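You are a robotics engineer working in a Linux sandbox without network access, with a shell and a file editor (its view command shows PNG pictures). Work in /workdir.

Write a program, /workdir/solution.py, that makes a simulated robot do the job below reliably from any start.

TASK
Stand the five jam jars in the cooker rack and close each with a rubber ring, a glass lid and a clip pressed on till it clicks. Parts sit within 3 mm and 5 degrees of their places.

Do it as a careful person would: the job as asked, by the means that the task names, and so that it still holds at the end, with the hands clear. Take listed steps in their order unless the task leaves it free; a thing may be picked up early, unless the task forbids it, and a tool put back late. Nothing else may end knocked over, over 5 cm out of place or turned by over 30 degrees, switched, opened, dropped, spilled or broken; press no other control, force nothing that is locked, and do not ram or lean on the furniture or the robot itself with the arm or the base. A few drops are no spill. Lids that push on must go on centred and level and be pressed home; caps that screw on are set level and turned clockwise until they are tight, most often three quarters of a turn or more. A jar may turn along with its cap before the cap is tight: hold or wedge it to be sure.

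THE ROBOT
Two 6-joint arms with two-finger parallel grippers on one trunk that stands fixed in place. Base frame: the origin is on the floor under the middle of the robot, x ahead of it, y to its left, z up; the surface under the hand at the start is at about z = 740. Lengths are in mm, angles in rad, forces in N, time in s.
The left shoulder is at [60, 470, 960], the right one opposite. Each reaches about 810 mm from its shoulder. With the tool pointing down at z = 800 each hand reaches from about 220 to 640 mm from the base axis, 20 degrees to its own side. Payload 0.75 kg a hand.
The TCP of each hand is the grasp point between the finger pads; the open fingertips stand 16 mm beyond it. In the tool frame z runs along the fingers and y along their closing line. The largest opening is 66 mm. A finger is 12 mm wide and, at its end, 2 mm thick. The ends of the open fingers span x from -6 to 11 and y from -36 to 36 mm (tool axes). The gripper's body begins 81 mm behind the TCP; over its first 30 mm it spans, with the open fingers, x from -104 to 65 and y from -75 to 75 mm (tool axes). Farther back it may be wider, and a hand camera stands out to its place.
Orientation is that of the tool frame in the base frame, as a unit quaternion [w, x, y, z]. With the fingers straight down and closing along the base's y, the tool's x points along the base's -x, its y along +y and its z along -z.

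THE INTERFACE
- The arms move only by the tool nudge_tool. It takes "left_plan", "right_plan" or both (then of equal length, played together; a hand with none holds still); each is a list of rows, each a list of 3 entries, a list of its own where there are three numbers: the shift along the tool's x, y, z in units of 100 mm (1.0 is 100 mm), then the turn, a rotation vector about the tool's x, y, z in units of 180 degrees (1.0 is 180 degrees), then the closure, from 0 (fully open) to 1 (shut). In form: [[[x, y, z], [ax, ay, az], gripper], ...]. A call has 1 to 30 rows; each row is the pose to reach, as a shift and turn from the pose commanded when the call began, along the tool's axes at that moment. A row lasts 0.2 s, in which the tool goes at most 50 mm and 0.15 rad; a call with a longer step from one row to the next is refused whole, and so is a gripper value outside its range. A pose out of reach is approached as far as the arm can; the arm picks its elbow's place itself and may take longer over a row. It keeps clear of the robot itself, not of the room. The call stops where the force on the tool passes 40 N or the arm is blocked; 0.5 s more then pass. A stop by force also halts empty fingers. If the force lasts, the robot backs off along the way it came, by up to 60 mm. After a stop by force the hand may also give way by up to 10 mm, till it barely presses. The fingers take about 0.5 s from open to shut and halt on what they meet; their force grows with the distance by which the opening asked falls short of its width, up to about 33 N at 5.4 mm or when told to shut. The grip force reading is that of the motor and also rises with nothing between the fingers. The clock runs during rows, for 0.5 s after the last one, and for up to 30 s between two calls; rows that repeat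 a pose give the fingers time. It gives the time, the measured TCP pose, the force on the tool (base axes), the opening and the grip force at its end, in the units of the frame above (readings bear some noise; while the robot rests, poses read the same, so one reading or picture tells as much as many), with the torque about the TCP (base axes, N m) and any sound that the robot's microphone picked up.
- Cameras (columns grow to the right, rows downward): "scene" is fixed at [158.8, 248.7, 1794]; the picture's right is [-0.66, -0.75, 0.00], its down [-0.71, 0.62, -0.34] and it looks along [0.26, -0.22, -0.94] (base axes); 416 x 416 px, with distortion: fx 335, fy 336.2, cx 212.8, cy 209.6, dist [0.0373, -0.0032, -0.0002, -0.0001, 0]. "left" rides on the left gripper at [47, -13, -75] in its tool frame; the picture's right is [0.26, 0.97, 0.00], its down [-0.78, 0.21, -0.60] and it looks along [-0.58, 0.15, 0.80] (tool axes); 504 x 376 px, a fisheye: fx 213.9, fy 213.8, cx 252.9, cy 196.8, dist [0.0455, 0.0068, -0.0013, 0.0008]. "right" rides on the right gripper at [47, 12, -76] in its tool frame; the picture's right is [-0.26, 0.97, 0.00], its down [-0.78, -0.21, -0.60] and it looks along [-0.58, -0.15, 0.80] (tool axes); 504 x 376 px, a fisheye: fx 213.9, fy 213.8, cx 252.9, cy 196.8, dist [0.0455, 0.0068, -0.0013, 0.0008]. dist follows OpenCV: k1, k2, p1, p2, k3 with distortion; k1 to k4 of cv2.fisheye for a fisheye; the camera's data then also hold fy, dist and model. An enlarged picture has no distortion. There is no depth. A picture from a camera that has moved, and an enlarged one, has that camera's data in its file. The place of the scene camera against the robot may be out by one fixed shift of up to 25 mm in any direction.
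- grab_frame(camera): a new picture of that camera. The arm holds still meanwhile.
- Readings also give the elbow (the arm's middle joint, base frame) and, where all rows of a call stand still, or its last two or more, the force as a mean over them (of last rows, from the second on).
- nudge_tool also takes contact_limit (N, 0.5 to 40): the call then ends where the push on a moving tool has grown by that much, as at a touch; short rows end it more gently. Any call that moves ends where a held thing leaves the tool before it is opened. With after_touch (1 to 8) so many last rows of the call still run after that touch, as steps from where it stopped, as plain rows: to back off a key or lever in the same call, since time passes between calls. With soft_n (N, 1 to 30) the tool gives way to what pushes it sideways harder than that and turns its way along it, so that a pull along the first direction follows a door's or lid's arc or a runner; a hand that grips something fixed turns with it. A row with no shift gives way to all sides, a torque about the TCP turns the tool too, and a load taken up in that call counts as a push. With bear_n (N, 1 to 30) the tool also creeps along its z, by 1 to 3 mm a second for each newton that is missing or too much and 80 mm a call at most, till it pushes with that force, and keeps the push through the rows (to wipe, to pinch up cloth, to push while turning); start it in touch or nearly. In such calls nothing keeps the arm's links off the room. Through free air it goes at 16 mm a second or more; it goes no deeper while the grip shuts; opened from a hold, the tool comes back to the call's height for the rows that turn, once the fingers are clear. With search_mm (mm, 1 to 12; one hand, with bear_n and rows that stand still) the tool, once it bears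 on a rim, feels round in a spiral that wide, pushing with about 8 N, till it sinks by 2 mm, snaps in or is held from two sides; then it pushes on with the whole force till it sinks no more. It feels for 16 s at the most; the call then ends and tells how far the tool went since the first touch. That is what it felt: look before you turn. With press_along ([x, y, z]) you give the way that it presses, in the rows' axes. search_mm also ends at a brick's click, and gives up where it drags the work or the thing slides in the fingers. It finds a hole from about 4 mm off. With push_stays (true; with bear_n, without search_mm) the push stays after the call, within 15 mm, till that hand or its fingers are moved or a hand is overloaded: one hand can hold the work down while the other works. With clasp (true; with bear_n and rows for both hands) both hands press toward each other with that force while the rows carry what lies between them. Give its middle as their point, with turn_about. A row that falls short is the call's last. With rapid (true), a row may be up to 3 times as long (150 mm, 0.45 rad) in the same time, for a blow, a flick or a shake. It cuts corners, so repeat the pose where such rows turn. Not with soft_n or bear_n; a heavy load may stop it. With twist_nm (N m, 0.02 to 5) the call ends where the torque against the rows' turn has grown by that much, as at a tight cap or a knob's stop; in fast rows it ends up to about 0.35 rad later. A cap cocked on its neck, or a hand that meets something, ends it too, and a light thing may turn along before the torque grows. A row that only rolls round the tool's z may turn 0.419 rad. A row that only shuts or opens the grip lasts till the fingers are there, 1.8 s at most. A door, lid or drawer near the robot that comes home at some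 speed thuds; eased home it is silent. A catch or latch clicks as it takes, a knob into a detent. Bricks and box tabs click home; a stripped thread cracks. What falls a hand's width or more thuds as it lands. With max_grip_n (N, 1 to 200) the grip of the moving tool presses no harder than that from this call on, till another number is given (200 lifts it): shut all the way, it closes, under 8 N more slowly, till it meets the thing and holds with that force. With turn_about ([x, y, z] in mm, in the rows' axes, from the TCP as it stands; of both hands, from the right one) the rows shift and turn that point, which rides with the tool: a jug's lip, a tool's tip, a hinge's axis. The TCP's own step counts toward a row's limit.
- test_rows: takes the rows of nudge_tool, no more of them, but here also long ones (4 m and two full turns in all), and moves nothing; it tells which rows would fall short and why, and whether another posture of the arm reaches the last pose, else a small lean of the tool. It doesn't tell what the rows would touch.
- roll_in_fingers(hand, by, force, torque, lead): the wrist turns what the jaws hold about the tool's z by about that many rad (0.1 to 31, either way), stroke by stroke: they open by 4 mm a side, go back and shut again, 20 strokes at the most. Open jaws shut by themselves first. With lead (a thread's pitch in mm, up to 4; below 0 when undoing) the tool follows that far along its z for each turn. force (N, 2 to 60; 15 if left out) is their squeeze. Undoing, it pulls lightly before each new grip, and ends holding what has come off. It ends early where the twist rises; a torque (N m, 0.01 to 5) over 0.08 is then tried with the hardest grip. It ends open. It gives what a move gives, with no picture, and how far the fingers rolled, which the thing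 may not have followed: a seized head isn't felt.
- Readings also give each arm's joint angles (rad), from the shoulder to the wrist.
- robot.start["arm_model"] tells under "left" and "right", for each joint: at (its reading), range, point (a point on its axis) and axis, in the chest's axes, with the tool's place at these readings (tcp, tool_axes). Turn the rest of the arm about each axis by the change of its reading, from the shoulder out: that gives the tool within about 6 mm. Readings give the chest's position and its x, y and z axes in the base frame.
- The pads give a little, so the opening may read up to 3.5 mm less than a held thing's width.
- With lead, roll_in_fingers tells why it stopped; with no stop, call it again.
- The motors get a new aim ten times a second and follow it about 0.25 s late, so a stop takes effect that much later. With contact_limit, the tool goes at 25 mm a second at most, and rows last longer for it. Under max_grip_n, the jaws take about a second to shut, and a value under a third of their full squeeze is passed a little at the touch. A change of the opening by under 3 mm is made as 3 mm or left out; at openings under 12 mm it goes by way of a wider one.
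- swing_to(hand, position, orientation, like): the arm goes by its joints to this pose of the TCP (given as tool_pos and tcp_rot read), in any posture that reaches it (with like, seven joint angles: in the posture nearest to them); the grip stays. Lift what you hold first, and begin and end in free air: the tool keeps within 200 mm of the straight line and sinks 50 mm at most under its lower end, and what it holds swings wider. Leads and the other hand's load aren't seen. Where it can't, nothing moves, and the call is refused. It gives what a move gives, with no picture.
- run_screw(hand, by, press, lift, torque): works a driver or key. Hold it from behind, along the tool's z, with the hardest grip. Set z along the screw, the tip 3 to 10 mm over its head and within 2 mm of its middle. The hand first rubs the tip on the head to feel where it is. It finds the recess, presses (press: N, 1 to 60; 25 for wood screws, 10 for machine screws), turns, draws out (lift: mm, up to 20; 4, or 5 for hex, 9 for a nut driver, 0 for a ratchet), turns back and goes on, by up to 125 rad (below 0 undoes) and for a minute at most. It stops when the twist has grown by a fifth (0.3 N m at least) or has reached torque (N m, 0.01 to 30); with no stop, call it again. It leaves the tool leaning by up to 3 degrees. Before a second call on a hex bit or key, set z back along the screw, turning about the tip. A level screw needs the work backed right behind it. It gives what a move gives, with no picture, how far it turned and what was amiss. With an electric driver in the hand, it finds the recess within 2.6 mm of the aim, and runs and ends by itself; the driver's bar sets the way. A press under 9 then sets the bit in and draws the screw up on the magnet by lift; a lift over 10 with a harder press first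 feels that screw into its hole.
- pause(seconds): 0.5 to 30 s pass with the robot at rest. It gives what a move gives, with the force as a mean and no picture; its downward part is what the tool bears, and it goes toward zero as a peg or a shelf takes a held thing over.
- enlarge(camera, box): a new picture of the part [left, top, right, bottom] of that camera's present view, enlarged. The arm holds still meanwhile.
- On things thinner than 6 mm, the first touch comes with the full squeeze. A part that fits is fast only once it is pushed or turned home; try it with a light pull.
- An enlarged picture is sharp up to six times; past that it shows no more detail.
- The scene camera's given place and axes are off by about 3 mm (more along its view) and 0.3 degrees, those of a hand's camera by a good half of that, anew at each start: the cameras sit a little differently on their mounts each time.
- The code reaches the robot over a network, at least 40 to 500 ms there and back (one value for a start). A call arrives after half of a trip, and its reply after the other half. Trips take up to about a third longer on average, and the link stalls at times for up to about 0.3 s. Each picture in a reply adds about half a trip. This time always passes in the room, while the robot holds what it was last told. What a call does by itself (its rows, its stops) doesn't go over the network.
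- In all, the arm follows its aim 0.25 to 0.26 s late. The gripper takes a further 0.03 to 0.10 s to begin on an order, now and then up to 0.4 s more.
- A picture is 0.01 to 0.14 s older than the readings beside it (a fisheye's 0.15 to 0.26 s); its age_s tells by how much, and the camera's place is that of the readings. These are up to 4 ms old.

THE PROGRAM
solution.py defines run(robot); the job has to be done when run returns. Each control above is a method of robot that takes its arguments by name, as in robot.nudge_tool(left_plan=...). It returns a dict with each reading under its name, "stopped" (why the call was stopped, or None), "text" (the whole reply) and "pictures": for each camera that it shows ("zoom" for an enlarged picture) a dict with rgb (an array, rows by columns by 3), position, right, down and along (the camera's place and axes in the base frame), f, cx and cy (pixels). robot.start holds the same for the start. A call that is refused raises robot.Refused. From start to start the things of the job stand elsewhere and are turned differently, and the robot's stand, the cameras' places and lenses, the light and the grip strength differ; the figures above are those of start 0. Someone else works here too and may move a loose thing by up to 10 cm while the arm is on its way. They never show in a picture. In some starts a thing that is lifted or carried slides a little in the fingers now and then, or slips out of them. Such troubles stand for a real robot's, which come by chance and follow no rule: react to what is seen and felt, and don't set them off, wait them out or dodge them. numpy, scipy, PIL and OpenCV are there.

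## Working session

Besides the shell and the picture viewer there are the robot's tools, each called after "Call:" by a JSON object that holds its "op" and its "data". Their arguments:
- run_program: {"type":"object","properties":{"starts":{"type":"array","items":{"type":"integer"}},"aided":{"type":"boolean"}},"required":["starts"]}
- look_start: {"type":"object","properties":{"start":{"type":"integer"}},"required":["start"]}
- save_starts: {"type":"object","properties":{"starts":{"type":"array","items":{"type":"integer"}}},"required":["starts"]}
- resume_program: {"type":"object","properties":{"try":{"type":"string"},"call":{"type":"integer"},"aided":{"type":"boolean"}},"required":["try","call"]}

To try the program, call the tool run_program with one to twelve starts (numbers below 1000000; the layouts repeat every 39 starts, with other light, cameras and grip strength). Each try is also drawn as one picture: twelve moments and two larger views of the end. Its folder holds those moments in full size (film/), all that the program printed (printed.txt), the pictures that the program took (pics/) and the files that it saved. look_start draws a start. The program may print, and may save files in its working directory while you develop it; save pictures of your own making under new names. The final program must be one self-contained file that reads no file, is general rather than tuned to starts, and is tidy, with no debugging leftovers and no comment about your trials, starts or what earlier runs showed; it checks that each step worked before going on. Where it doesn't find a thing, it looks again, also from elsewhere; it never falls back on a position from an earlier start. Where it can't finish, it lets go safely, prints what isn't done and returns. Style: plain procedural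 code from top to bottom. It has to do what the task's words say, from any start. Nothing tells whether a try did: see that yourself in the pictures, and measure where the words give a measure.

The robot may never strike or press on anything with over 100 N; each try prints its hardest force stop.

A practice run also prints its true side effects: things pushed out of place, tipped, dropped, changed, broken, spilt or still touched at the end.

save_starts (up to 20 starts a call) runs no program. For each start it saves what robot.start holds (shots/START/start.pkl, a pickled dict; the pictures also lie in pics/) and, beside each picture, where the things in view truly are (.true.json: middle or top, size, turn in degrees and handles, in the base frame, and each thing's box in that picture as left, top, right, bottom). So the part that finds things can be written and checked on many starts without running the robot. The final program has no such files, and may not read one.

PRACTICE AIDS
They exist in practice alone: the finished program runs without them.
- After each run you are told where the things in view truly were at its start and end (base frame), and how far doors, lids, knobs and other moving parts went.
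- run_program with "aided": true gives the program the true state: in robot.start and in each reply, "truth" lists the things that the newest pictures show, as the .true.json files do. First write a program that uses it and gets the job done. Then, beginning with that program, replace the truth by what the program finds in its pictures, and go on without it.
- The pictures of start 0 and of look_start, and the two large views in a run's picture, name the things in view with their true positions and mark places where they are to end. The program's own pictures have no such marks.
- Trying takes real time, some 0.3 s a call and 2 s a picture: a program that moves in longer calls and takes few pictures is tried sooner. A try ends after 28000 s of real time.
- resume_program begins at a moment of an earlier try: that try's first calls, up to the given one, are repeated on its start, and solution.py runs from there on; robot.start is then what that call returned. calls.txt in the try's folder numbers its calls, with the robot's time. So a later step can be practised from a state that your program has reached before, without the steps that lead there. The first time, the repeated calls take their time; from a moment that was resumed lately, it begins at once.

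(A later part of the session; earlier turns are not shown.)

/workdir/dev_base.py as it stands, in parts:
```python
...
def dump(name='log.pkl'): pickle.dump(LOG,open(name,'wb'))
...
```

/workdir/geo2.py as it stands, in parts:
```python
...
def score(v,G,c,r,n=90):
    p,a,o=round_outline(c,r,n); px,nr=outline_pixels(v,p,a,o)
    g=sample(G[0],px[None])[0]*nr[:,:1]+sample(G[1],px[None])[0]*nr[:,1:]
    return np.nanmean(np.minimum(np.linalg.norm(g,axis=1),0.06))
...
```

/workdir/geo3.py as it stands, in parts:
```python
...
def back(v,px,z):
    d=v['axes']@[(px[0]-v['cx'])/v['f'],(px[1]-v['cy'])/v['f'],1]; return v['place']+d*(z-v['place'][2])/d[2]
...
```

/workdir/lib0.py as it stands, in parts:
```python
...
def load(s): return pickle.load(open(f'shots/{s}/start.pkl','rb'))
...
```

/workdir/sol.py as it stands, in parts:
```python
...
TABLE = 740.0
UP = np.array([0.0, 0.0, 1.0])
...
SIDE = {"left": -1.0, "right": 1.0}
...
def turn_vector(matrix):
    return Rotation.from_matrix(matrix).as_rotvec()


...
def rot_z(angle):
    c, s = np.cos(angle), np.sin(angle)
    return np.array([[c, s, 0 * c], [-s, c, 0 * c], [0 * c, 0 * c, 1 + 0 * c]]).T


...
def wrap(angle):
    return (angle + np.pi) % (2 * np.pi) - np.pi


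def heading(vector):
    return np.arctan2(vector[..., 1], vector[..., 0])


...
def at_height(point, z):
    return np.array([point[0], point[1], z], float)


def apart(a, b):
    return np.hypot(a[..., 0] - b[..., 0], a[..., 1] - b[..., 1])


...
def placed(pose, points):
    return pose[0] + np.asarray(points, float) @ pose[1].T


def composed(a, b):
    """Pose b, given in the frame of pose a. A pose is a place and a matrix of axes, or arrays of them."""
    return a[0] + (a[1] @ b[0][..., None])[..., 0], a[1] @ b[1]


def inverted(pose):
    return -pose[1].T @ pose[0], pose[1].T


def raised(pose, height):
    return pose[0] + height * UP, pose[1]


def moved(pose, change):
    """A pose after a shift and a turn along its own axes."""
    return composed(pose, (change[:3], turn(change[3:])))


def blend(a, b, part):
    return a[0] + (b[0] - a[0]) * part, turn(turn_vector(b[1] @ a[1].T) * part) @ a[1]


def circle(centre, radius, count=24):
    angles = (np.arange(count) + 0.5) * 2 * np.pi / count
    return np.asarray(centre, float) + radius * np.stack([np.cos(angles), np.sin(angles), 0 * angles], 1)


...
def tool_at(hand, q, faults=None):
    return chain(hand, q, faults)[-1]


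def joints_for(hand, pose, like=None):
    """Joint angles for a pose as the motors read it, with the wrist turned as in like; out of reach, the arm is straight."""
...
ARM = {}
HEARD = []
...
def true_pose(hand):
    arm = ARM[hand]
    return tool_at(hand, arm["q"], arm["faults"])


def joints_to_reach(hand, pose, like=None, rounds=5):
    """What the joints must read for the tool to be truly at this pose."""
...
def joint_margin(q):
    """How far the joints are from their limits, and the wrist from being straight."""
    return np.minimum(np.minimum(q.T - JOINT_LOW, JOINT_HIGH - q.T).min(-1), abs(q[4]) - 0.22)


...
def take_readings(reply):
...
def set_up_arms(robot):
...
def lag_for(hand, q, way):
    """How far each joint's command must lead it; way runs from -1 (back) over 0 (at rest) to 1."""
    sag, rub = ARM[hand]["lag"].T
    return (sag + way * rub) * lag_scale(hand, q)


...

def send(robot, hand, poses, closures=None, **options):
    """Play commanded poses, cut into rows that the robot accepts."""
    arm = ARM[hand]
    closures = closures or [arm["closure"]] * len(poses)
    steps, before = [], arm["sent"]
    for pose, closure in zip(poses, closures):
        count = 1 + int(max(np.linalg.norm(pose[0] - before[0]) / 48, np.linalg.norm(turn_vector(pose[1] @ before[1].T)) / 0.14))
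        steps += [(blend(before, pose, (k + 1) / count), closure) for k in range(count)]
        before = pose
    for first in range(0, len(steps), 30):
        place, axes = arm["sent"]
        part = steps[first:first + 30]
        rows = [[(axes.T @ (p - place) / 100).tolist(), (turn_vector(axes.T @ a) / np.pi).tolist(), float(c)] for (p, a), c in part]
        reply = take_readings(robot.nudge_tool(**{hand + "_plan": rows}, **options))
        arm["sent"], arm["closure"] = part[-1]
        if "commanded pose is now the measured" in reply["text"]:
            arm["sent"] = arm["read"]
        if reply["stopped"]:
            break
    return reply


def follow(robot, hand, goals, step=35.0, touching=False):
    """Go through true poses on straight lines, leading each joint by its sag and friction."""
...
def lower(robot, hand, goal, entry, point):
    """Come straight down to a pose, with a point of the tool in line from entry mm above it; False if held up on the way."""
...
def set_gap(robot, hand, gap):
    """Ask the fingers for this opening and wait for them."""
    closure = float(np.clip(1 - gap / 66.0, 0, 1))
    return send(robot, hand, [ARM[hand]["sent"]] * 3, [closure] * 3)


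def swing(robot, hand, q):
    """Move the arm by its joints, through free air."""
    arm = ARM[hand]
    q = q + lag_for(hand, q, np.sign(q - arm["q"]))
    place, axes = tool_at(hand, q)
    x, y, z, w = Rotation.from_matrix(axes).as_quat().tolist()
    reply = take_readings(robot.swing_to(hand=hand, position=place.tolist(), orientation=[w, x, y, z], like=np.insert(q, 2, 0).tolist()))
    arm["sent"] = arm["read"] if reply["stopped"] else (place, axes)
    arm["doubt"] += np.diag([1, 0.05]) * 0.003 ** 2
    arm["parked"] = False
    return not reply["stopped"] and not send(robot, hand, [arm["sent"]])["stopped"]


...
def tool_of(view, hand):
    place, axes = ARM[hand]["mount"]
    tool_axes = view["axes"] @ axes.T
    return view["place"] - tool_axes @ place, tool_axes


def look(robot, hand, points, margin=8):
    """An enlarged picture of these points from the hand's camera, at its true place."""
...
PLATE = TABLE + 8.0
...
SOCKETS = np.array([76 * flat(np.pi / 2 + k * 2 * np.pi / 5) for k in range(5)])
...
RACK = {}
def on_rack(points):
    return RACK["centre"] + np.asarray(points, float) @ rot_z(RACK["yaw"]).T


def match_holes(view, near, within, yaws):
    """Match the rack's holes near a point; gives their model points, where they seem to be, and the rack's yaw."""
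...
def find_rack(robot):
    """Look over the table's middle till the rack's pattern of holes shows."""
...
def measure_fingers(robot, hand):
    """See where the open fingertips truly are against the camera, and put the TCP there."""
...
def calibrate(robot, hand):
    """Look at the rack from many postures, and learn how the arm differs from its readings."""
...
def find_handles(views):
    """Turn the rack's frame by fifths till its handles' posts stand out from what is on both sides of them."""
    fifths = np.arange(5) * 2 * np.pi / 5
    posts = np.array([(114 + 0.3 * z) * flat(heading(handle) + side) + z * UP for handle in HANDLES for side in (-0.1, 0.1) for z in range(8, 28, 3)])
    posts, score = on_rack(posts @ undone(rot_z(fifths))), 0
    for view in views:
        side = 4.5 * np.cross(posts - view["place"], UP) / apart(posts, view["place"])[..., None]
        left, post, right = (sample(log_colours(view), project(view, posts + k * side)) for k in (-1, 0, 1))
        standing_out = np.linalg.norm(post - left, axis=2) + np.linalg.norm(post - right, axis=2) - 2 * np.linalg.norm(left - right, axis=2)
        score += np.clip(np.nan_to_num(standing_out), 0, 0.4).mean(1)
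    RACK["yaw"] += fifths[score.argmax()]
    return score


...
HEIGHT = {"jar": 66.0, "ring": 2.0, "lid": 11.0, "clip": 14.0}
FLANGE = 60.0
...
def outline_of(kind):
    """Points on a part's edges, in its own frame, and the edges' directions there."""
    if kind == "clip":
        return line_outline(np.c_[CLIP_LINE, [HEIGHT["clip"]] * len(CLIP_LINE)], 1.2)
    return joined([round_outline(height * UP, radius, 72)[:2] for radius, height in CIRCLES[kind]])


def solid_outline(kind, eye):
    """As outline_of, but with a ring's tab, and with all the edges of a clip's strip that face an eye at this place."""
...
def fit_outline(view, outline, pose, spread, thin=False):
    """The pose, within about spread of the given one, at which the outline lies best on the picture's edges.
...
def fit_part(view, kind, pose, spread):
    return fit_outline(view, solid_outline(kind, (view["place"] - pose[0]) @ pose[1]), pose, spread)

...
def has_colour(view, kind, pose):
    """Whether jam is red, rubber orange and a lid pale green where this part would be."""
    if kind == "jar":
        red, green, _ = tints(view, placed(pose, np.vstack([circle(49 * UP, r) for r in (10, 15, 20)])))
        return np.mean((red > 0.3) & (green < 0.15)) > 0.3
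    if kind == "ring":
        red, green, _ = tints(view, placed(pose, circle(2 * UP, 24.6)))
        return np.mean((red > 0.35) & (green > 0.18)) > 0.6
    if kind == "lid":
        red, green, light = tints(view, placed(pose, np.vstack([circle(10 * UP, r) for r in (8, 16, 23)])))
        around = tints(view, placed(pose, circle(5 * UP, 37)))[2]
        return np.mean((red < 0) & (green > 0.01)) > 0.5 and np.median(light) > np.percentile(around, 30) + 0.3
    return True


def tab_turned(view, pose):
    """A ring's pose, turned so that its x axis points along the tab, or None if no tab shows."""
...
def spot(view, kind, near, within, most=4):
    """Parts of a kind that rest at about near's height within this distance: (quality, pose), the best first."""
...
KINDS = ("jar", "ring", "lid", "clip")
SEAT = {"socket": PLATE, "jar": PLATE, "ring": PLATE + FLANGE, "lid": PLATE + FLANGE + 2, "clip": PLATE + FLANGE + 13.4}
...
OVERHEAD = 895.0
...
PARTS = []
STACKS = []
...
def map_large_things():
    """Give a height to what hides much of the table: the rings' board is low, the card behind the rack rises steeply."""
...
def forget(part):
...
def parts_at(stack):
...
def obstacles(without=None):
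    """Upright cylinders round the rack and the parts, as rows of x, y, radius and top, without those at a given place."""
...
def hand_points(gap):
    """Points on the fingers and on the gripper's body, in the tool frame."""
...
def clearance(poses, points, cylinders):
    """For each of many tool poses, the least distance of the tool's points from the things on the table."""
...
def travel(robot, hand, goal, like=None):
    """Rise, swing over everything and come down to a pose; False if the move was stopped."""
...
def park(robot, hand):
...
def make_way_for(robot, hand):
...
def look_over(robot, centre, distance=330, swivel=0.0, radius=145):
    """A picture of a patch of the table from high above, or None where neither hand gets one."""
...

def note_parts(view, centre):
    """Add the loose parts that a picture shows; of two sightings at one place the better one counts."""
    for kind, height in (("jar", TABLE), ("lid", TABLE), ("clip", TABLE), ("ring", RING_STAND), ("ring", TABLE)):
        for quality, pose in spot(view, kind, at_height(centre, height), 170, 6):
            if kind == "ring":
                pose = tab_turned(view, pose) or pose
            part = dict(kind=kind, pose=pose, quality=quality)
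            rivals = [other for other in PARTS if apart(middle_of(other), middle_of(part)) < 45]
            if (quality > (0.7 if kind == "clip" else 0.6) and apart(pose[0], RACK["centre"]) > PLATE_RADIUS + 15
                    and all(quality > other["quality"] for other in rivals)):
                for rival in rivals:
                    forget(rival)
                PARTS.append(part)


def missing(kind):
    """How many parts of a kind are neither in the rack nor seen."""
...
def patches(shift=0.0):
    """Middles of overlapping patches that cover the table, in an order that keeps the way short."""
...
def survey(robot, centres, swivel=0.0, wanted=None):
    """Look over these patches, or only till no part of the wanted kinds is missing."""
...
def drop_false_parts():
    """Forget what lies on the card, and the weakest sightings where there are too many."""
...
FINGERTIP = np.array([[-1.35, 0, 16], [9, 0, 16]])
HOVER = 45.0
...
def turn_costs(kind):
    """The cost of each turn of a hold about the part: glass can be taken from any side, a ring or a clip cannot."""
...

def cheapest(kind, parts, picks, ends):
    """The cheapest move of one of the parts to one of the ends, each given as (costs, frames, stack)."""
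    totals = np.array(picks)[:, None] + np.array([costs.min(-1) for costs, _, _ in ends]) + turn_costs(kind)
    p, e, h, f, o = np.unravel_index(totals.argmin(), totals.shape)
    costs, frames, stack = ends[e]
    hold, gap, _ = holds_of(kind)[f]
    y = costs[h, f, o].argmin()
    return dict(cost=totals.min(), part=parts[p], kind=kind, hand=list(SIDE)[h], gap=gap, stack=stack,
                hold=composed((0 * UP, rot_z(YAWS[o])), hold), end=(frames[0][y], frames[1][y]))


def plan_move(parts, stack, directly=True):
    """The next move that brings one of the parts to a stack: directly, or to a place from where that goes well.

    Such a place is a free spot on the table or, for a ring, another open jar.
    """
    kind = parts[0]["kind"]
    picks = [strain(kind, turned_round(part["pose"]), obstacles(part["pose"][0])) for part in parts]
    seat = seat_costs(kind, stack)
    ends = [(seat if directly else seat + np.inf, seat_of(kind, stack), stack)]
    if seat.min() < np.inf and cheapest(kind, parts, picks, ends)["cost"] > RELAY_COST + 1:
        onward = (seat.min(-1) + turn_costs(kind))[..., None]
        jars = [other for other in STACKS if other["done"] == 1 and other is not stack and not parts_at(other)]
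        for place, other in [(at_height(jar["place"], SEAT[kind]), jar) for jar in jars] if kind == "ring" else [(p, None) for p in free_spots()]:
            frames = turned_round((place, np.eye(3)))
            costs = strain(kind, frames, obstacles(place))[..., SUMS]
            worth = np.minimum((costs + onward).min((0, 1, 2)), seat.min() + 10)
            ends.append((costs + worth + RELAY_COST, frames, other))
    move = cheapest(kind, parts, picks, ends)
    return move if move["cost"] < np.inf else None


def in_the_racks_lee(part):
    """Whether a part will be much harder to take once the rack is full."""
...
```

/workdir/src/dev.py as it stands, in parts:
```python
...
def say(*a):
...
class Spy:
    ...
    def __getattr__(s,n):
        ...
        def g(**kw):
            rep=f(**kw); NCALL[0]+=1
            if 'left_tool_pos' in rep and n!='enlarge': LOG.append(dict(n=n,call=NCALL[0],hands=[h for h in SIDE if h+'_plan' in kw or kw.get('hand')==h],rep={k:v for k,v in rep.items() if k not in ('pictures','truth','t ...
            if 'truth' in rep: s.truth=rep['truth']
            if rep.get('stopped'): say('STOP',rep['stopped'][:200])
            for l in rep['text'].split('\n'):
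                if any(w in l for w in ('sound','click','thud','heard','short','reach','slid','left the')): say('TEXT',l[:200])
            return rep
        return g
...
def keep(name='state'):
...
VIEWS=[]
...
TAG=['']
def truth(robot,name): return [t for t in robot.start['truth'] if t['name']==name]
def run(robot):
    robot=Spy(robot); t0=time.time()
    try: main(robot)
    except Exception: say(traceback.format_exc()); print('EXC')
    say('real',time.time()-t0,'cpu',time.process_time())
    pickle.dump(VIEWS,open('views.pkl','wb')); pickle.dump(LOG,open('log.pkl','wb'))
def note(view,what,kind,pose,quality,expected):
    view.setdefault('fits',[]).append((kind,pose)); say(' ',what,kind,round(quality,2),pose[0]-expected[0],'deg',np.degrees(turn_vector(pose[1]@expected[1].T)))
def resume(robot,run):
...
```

```bash
cd /workdir; cat > src/f_job.py <<'E'


# ---------------------------------------------------------------- taking and putting

UNDER = {"jar": "socket", "ring": "jar", "lid": "ring", "clip": "lid"}
WIDTH = {"jar": 55, "ring": 12, "lid": 55, "clip": 61}
ENTRY = {"jar": 19, "ring": 9, "lid": 8, "clip": 29}
STIFFNESS = np.array([330, 330, 330, 100, 140, 40])


def lowest_tip(pose):
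    return placed(pose, FINGERTIP)[:, 2].min()


def angle_between(a, b):
    return np.linalg.norm(turn_vector(a[1] @ b[1].T))


def sight(robot, hand, kind, near):
    """The pose of a part from close by, or None if it is not about where it should be."""
    view = look(robot, hand, np.vstack([circle(near[0], 52), circle(near[0] + HEIGHT[kind] * UP, 52)]), 2)
    return locate(view, kind, near)


def in_hand(view, kind, held):
    """A held part's pose in the tool frame as the picture shows it, or None; it may have slid or swung between the pads."""
    tool, pads = tool_of(view, view["hand"]), (FINGERTIP.mean(0), np.eye(3))
    between = composed(inverted(pads), held)
    points, along = solid_outline(kind, placed(inverted(composed(tool, held)), view["place"]))
    outline = placed(between, points), along @ between[1].T
    (near, fair), (far, better) = (fit_outline(view, outline, composed(tool, pads), spread)
                                   for spread in ([1.5, 2.5, 1.5, 0.03, 0.04, 0.04], [6, 3, 6, 0.04, 0.35, 0.04]))
    note(view, "held", kind, composed(near, between), fair, composed(tool, held))  #dev
    if better > fair + 0.03: note(view, "  HELD WIDE", kind, composed(far, between), better, composed(tool, held))  #dev
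    if max(fair, better) < 0.55:
        return None
    return composed(inverted(tool), composed(far if better > fair + 0.03 else near, between))


def is_gripping(move):
    gap = ARM[move["hand"]]["gap"]
    return abs(gap - WIDTH[move["kind"]]) < 3 if move["gap"] > 20 else gap < 4


def let_go(robot, move):
    """Open the fingers, lift them clear and open them all the way."""
    hand = move["hand"]
    set_gap(robot, hand, move["gap"])
    ARM[hand]["load"] = np.zeros((0, 3))
    if true_pose(hand)[0][2] < OVERHEAD - 30:
        follow(robot, hand, [raised(true_pose(hand), HOVER)], 10)
    if move["gap"] < 66:
        set_gap(robot, hand, 66)


def take(robot, move):
    """Shut the fingers on a part; gives its pose in the tool frame, or None with the hand open and clear."""
    hand, kind, part = move["hand"], move["kind"], move["part"]
    planned = composed(part["pose"], move["hold"])
    make_way_for(robot, hand)
    if not travel(robot, hand, raised(planned, HOVER), joints_to_reach(hand, planned)):
        return None
    pose = sight(robot, hand, kind, part["pose"])
    if pose is None:
        forget(part)
        return None
    part["pose"], goal = pose, composed(pose, move["hold"])
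    if apart(goal[0], planned[0]) > 10 or angle_between(goal, planned) > 0.25:
        return None
    if move["gap"] < 66:
        set_gap(robot, hand, move["gap"])
    entry = pose[0][2] + min(HEIGHT[kind], FLANGE) + 3 - lowest_tip(goal)
    if lower(robot, hand, goal, entry, FINGERTIP.mean(0)):
        set_gap(robot, hand, 0)
        say("grip", kind, ARM[hand]["gap"], "miss", true_pose(hand)[0] - goal[0], "F", ARM[hand]["force"])  #dev
        if is_gripping(move):
            return composed(inverted(true_pose(hand)), pose)
    say("NOT GRIPPED", true_pose(hand)[0] - goal[0], "F", ARM[hand]["force"])  #dev
    let_go(robot, move)
    return None


def has_snapped():
    return any("snap" in sound or "click" in sound for sound in HEARD)


def press(robot, hand, point):
    """Push straight down through a point of the tool, harder and harder till something snaps; then ease off."""
    arm = ARM[hand]
    heights = composed(tool_at(hand, arm["q"][:, None] + 1e-4 * np.eye(6, 7), arm["faults"]), (point, np.eye(3)))[0][:, 2]
    torques = (heights[6] - heights[:6]) / 0.1
    start = joints_for(hand, arm["sent"], arm["q"])
    p0 = true_pose(hand)  #dev
    for force in range(6, 48, 4):
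        if has_snapped() or send(robot, hand, [tool_at(hand, start + force * torques / STIFFNESS)] * 3)["stopped"]:
            break
        if has_snapped() or force > 40: say("press", force, "F", arm["force"], "moved", placed(true_pose(hand), point) - placed(p0, point), np.degrees(angle_between(p0, true_pose(hand))), HEARD)  #dev
    rest = tool_at(hand, arm["q"] + lag_for(hand, arm["q"], 0))
    send(robot, hand, [blend(arm["sent"], rest, part) for part in (0.35, 0.7, 1, 1)])
    return has_snapped()


def put(robot, move, held):
    """Bring a held part down at its end, and press a clip home; gives the part's pose there, or None."""
    hand, kind, stack, end = move["hand"], move["kind"], move["stack"], move["end"]
    entry, goal = ENTRY[kind] if stack else 6, composed(end, inverted(held))
    room = clearance((goal[0][None], goal[1][None]), hand_points(move["gap"]), obstacles(end[0]))[0]
    say("room", room, joint_margin(joints_to_reach(hand, goal)))  #dev
    if room < -1.5 or joint_margin(joints_to_reach(hand, goal)) < -0.01:
        return None
    if not travel(robot, hand, raised(goal, entry + 27), joints_to_reach(hand, goal)):
        return None
    below = at_height(end[0], SEAT[UNDER[kind]]), np.eye(3)
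    points = placed(composed(true_pose(hand), held), outline_of(kind)[0])
    view = look(robot, hand, np.vstack([points, placed(below, outline_of(UNDER[kind])[0])]) if stack else points, 20)
    held = in_hand(view, kind, held)
    if held is None:
        return None
    if stack:
        seen, quality = fit_outline(view, outline_of(UNDER[kind]), below, [4, 4, 1.5, 0, 0, 0])
        note(view, "under", UNDER[kind], seen, quality, below)  #dev
        if quality < 0.5:
            return None
        end = end[0] + seen[0] - below[0], end[1]
    goal, point = composed(end, inverted(held)), placed(held, [-15, 0, 7] if kind == "clip" else 0 * UP)
    HEARD.clear()
    down = lower(robot, hand, raised(goal, max(-1.0, TABLE - lowest_tip(goal))), entry, point)
    say("down", down, "miss", placed(true_pose(hand), point) - placed(goal, point), "F", ARM[hand]["force"])  #dev
    return end if down and (kind != "clip" or not stack or press(robot, hand, point)) else None


def is_seated(pose, end):
    return abs(pose[0][2] - end[0][2]) < 2 and apart(pose[0], end[0]) < 3.5 and pose[1][2, 2] > np.cos(0.06)


def carry_out(robot, move):
    """Make one move and look at the result; False if it did not work. A part that will not go on is put back."""
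    hand, kind, part = move["hand"], move["kind"], move["part"]
    TAG[0] = kind  #dev
    say("MOVE", kind, hand, round(np.degrees(np.arcsin(-move["hold"][1][2, 0]))), move["gap"], move["cost"], part["pose"][0], "->", move["end"][0], "seat" if move["stack"] else "relay")  #dev
    held, end = take(robot, move), None
    if held is None:
        return False
    forget(part)
    taken_at = true_pose(hand)
    ARM[hand]["load"] = placed(held, circle(0 * UP, 34, 8))
    for _ in range(3):
        if true_pose(hand)[0][2] < OVERHEAD - 30:
            follow(robot, hand, [raised(true_pose(hand), 32)], 8)
        if is_gripping(move):
            held = in_hand(look(robot, hand, placed(composed(true_pose(hand), held), outline_of(kind)[0]), 25), kind, held)
        end = put(robot, move, held) if held is not None and is_gripping(move) else None
        if end is not None or held is None or not is_gripping(move):
            break
    if end is None:
        say("PUT FAILED", is_gripping(move))  #dev
        if is_gripping(move) and travel(robot, hand, raised(taken_at, HOVER), joints_to_reach(hand, taken_at)):
            lower(robot, hand, raised(taken_at, 1), 10, FINGERTIP.mean(0))
            PARTS.append(part)
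        let_go(robot, move)
        return False
    let_go(robot, move)
    snapped = kind == "clip" and move["stack"] is not None
    if snapped: view = look(robot, hand, placed(end, outline_of(kind)[0]), 35); note(view, "left", kind, *fit_part(view, kind, end, [3, 3, 3, .1, .1, .1]), end); lid = end[0] - 11.4 * UP, np.eye(3); note(view, "  on", "lid", *fit_part(view, "lid", lid, [3, 3, 3, 0, 0, 0]), lid)  #dev
    pose = end if snapped else sight(robot, hand, kind, end)
    if pose is not None:
        PARTS.append(dict(kind=kind, pose=pose, quality=1.0, seated=snapped or is_seated(pose, end)))
    return pose is not None


# ---------------------------------------------------------------- the job

def get_bearings(robot):
    """Find the rack and learn on it how both arms and their fingers differ from their readings."""
    park(robot, "right")
    park(robot, "left")
    first = find_rack(robot)
    if first is None:
        return False
    for hand in sorted(SIDE, key=lambda hand: hand != first):
        calibrated = calibrate(robot, hand)
        park(robot, hand)
        say("calibrated", hand, len(ARM[hand]["located"]))  #dev
        if not calibrated:
            return False
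        measure_fingers(robot, hand)
    find_handles(ARM["left"]["views"] + ARM["right"]["views"])
    STACKS[:] = [dict(place=place, done=0, tab=0.0, tries=0) for place in on_rack(SOCKETS)]
    return True


def search(robot, kinds):
    """Go over the table from new vantages for as long as a part of these kinds is missing."""
    for shift, swivel in ((0, 0.0), (80, 0.5), (-60, -0.5)):
        survey(robot, patches(shift), swivel, kinds)


def look_again(robot, move):
    """After a move has failed: see whether the rack has shifted, what stands on it, and where a lost part lies."""
    kind, stack = move["kind"], move["stack"]
    TAG[0] = "again"  #dev
    survey(robot, [at_height(place, TABLE) for place in (move["part"]["pose"][0], true_pose(move["hand"])[0])], 0.0, [kind])
    view = look_over(robot, RACK["centre"], radius=200) if stack else None
    if view is None:
        return
    follow_rack(view)
    if kind != "clip" and not parts_at(stack):
        seat = at_height(stack["place"], SEAT[kind]), np.eye(3)
        pose = locate(view, kind, seat)
        if pose is not None:
            PARTS.append(dict(kind=kind, pose=pose, quality=1.0, seated=is_seated(pose, seat)))
    note_parts(view, RACK["centre"])


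def work_on(robot, stack):
    """Take one step toward the next part of a stack."""
    kind = KINDS[stack["done"]]
    for part in parts_at(stack):
        if part.get("seated"):
            forget(part)
            stack.update(done=stack["done"] + 1, tries=0, place=at_height(part["pose"][0], PLATE) if kind != "clip" else stack["place"])
            if kind == "ring":
                stack["tab"] = heading(part["pose"][1][:, 0])
            return
    stack["tries"] += 1
    if not any(part["kind"] == kind for part in PARTS):
        search(robot, [kind])
    parts = parts_at(stack) or [part for part in PARTS if part["kind"] == kind]
    move = plan_move(parts, stack) if parts else None
    if move is None:
        say("NO MOVE", kind, [part["pose"][0] for part in parts])  #dev
        stack["tries"] += 3
    elif not carry_out(robot, move):
        look_again(robot, move)


def fill_rack(robot):
    """All jars, then all rings, lids and clips; each time first the stack farthest from the side they come from."""
    for part in PARTS[:]:
        move = plan_move([part], STACKS[0], directly=False) if in_the_racks_lee(part) else None
        if move is not None and not carry_out(robot, move):
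            look_again(robot, move)
    while unfinished := [stack for stack in STACKS if stack["done"] < len(KINDS) and stack["tries"] < 9]:
        if len({stack["done"] for stack in STACKS}) == 1 and not any(stack["tries"] for stack in STACKS): keep()  #dev
        work_on(robot, min(unfinished, key=lambda stack: (stack["done"], stack["place"][1] * (-1 if stack["done"] in (1, 2) else 1) - stack["place"][0])))


def run(robot):
    set_up_arms(robot)
    if get_bearings(robot):
        TAG[0] = "survey"  #dev
        survey(robot, patches())
        map_large_things()
        drop_false_parts()
        say("missing", [missing(kind) for kind in KINDS], RACK)  #dev
        search(robot, KINDS)
        keep()  #dev
        fill_rack(robot)
    else:
        print("Not done: the cooker rack could not be found and measured, so nothing was moved.")
    for hand in SIDE:
        park(robot, hand)
    for stack in STACKS:
        if stack["done"] < len(KINDS):
            print("Not done: the place near x %.0f, y %.0f lacks its %s." % (*stack["place"][:2], ", ".join(KINDS[stack["done"]:])))
E
python3 - <<'E'
def sub(f,a,b):
    s=open(f).read(); assert s.count(a)==1,(f,a,s.count(a)); open(f,'w').write(s.replace(a,b))
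C='src/c_parts.py'
open(C,'a').write('''

def locate(view, kind, near):
    """The pose of a part that lies about here, or None; it counts as level unless a tilt fits clearly better."""
    pose = next((pose for _, pose in spot(view, kind, near[0], 22, 1)), (near[0], rot_z(heading(near[1][:, 0]))))
    pose, quality = fit_outline(view, outline_of(kind), pose, [2, 2, 2, 0, 0, 0.03 * (kind == "clip")], kind == "clip")
    if kind in ("ring", "lid"):
        tilted, better = fit_outline(view, outline_of(kind), pose, [4, 4, 4, 0.2, 0.2, 0])
        if better > quality + 0.1:
            pose, quality = tilted, better
    note(view, "sight", kind, pose, quality, (near[0], near[1] if kind == "clip" else np.eye(3)))  #dev
    if quality < 0.55 or not has_colour(view, kind, pose):
        return None
    if kind == "ring":
        return tab_turned(view, pose)
    return pose if kind == "clip" else (pose[0], pose[1] @ rot_z(heading(near[1][:, 0])))
''')
sub(C,'''        return np.mean((red < 0) & (green > 0.01)) > 0.5 and np.median(light) > np.percentile(around, 30) + 0.3''',
'''        if pose[0][2] > PLATE + 30:
            return np.mean(red < 0.1) > 0.5
        return np.mean((red < 0) & (green > 0.01)) > 0.5 and np.median(light) > np.percentile(around, 30) + 0.3''')
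D='src/d_world.py'
sub(D,'''            note_parts(view, centre)
''','''            note_parts(view, centre)
            if wanted:
                drop_false_parts()
''')
open(D,'a').write('''

def follow_rack(view):
    """Shift the rack and its stacks to where a picture from above shows its holes, if that is elsewhere."""
    match = match_holes(view, RACK["centre"], 150, RACK["yaw"] + np.radians(np.arange(-36, 36, 4)))
    if match is None:
        return
    holes, seen = match[0] - match[0].mean(0), match[1] - match[1].mean(0)
    yaw = np.arctan2(np.cross(holes, seen)[:, 2].sum(), (holes * seen).sum())
    centre = (match[1] - match[0] @ rot_z(yaw).T).mean(0)
    say("rack seen", centre - RACK["centre"], np.degrees(wrap(yaw - RACK["yaw"])))  #dev
    if apart(centre, RACK["centre"]) + 76 * abs(wrap(yaw - RACK["yaw"])) > 3:
        for stack in STACKS:
            stack.update(place=centre + rot_z(yaw - RACK["yaw"]) @ (stack["place"] - RACK["centre"]), tab=stack["tab"] + yaw - RACK["yaw"])
        RACK.update(centre=centre, yaw=yaw)
''')
sub('src/b_rack.py','''    RACK["yaw"] += fifths[score.argmax()]
    return score
''','''    RACK["yaw"] += fifths[score.argmax()]
''')
A='src/a_core.py'
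sub(A,'''    reply = take_readings(robot.swing_to(hand=hand, position=place.tolist(), orientation=[w, x, y, z], like=np.insert(q, 2, 0).tolist()))
''','''    try:
        reply = take_readings(robot.swing_to(hand=hand, position=place.tolist(), orientation=[w, x, y, z], like=np.insert(q, 2, 0).tolist()))
    except robot.Refused:
        say("SWING REFUSED", q)  #dev
        reply = send(robot, hand, [tool_at(hand, between) for between in np.linspace(arm["q"], q, 12)])
''')
sub(A,'def send(robot, hand, poses, closures=None, **options):','def send(robot, hand, poses, closures=None):')
sub(A,', **options)',')')
P='src/e_plan.py'
sub(P,'''def cheapest(kind, parts, picks, ends):
    """The cheapest move of one of the parts to one of the ends, each given as (costs, frames, stack)."""
    totals = np.array(picks)[:, None] + np.array([costs.min(-1) for costs, _, _ in ends]) + turn_costs(kind)
''','''def cheapest(kind, parts, picks, ends, tries=0):
    """The cheapest move of one of the parts to one of the ends, each given as (costs, frames, stack); varied after many tries."""
    totals = np.array(picks)[:, None] + np.array([costs.min(-1) for costs, _, _ in ends]) + turn_costs(kind)
    totals += np.random.default_rng(tries).uniform(0, max(0, tries - 3), (len(parts), 1) + totals.shape[2:4] + (1,))
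''')
sub(P,'    move = cheapest(kind, parts, picks, ends)\n','    move = cheapest(kind, parts, picks, ends, stack["tries"])\n')
s=open('src/dev.py').read()
s=s.replace("def run(robot):\n    robot=Spy","job=run\ndef run(robot):\n    robot=Spy")
s=s.replace("view.setdefault('fits',[]).append((kind,pose));","view.setdefault('fits',[]).append((kind,pose)); view.setdefault('notes',[]).append((what,kind,pose,quality,expected));")
s=s.replace("pickle.dump(VIEWS,open('views.pkl','wb'))","say('DONE',[s['done'] for s in STACKS]); [v.update(fingers=v['fingers'].astype(np.uint8)) for v in VIEWS]; pickle.dump(VIEWS,open('views.pkl','wb'))")
s=s.replace("""            for l in rep['text'].split('\\n'):
                if any(w in l for w in ('sound','click','thud','heard','short','reach','slid','left the')): say('TEXT',l[:200])""","""            for l in rep['text'].split('\\n'):
                if any(w in l for w in ('sound','click','thud','heard','short','reach','slid')) and l!='heard: snap': say('TEXT',l[:200])""")
open('src/dev.py','w').write(s)
E
echo 'main=job' > exp/full.py
cat > build.sh <<'E'
#!/bin/bash
cd /workdir; cat src/[a-z]_*.py | grep -v '#dev$' > sol.py
if [ "$1" = final ]; then cp sol.py solution.py; else cat src/[a-z]_*.py src/dev.py $1 > solution.py; fi; python3 -m py_compile solution.py sol.py
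E
./build.sh exp/full.py; cat > t18.py <<'E'
import pickle,os
os.chdir('/tmp'); import sys; sys.path.insert(0,'/workdir')
import solution as S
from solution import *
S.say=print
a,r,p,st,m,n=pickle.load(open('/workdir/runs/022_start6/state_391.pkl','rb')); ARM.update(a); RACK.update(r)
for run,calls in (('019',(165,194,220,249,278)),('022',(306,418,447,474,501,606))):
  for v in pickle.load(open(f'/workdir/runs/{run}_start6/views.pkl','rb')):
    v.setdefault('fingers',np.zeros(v['rgb'].shape[:2],np.float32))
    if v['call'] in calls:
        k,p=v['fits'][0]; print(v['call'],locate(v,k,(at_height(p[0],SEAT[k] if k!='clip' else 740),rot_z(heading(p[1][:,0])))) is not None)
    if v['call'] in (152,157,262,269,293,298,406,411,494,593,598,619,626) and (run=='019')==(v['call']<280):
        k,p=v['fits'][0]; print(v['call'],end=''); in_hand(v,k,composed(inverted(v['tool']),p))
    if v['call'] in (157,212,269,298,324,411,466,494,523,559,626) and (run=='019')==(v['call']<280):
        k,p=v['fits'][1]; b=(at_height(p[0],SEAT[k]) if k!='socket' else on_rack(SOCKETS)[apart(on_rack(SOCKETS),p[0]).argmin()],np.eye(3)); note(v,'          under',k,*fit_outline(v,outline_of(k),b,[4,4,1.5,0,0,0]),b)
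E
python3 t18.py
```

```text
152  held jar 0.76 [ 0.6  0.5 -0.4] deg [ 0.3 -0.3 -0.3]
157  held jar 0.84 [ 0.9 -0.2 -0.2] deg [-0.2 -0.5 -0.9]
            under socket 0.73 [ 1.1 -0.4 -2.2] deg [0. 0. 0.]
  sight jar 0.76 [ 0.3 -0.1 -0.3] deg [0. 0. 0.]
165 True
  sight jar 0.76 [ 0.5 -0.   0.2] deg [0. 0. 0.]
194 True
            under socket 0.81 [ 1.1 -1.1 -1.5] deg [0. 0. 0.]
  sight jar 0.79 [ 1.6 -0.8 -0.4] deg [0. 0. 0.]
220 True
  sight jar 0.79 [ 2.2 -2.1  0.1] deg [0. 0. 0.]
249 True
262  held jar 0.69 [ 0.4  0.4 -0.2] deg [ 0.2 -0.1 -0.1]
269  held jar 0.85 [-1.2  0.1  0.3] deg [ 0.2  0.5 -0. ]
            under socket 0.72 [ 0.8 -0.1 -1.9] deg [0. 0. 0.]
  sight jar 0.88 [ 0.4 -0.1 -0.1] deg [0. 0. 0.]
278 True
293  held ring 1.0 [-0.   0.2  0.1] deg [ 0.2 -0.1  0.2]
298  held ring 0.96 [-0.6  0.1  0.1] deg [0.1 0.2 0.1]
            under jar 0.74 [ 0.  -0.   0.1] deg [0. 0. 0.]
  sight ring 1.0 [-0.1 -0.4  0.5] deg [0. 0. 0.]
306 True
            under jar 0.8 [-0.1 -0.1  0.2] deg [0. 0. 0.]
406  held lid 0.84 [-0.  -0.   0.1] deg [-0.1 -0.  -0.7]
411  held lid 0.8 [ 0.  0. -0.] deg [-0.1 -0.2 -0.8]
            under ring 0.84 [ 0.  -0.  -0.2] deg [0. 0. 0.]
  sight lid 0.92 [ 0.  -0.1 -0.1] deg [0. 0. 0.]
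418 True
  sight lid 0.93 [-0.  -0.   0.3] deg [0. 0. 0.]
447 True
            under ring 0.85 [-0.2 -0.2  0.6] deg [0. 0. 0.]
  sight lid 0.91 [0.  0.  0.4] deg [0. 0. 0.]
474 True
494  held lid 0.7 [ 0.  -0.1  0. ] deg [-0.1 -0.1 -0.8]
            under ring 0.57 [-0. -0. -0.] deg [0. 0. 0.]
  sight lid 0.82 [-0.1  0.   0.1] deg [0. 0. 0.]
501 True
            under lid 0.62 [-0.4  0.6  0.7] deg [0. 0. 0.]
            under lid 0.82 [-0.1  0.5  0.6] deg [0. 0. 0.]
593  held clip 0.86 [-0.  -0.1  0.2] deg [-0.1 -0.  -0.1]
598  held clip 0.89 [ 0.  -0.5  1. ] deg [0.3 0.3 0.4]
  sight clip 1.0 [0.1 0.2 0.5] deg [0.  0.  0.1]
606 True
619  held clip 0.77 [-0.4 -0.4  0.1] deg [-1.   1.6 -1.3]
    HELD WIDE clip 0.81 [-1.1  0.3 -0.7] deg [ 1.3  5.  -0.5]
626  held clip 0.82 [ 0.3 -1.3  0.4] deg [-1.4 -0.4  1.9]
    HELD WIDE clip 0.88 [ 0.3 -3.4 -2.3] deg [ 9.4 -2.5  1.1]
            under lid 0.73 [0.1 0.3 0.4] deg [0. 0. 0.]
```

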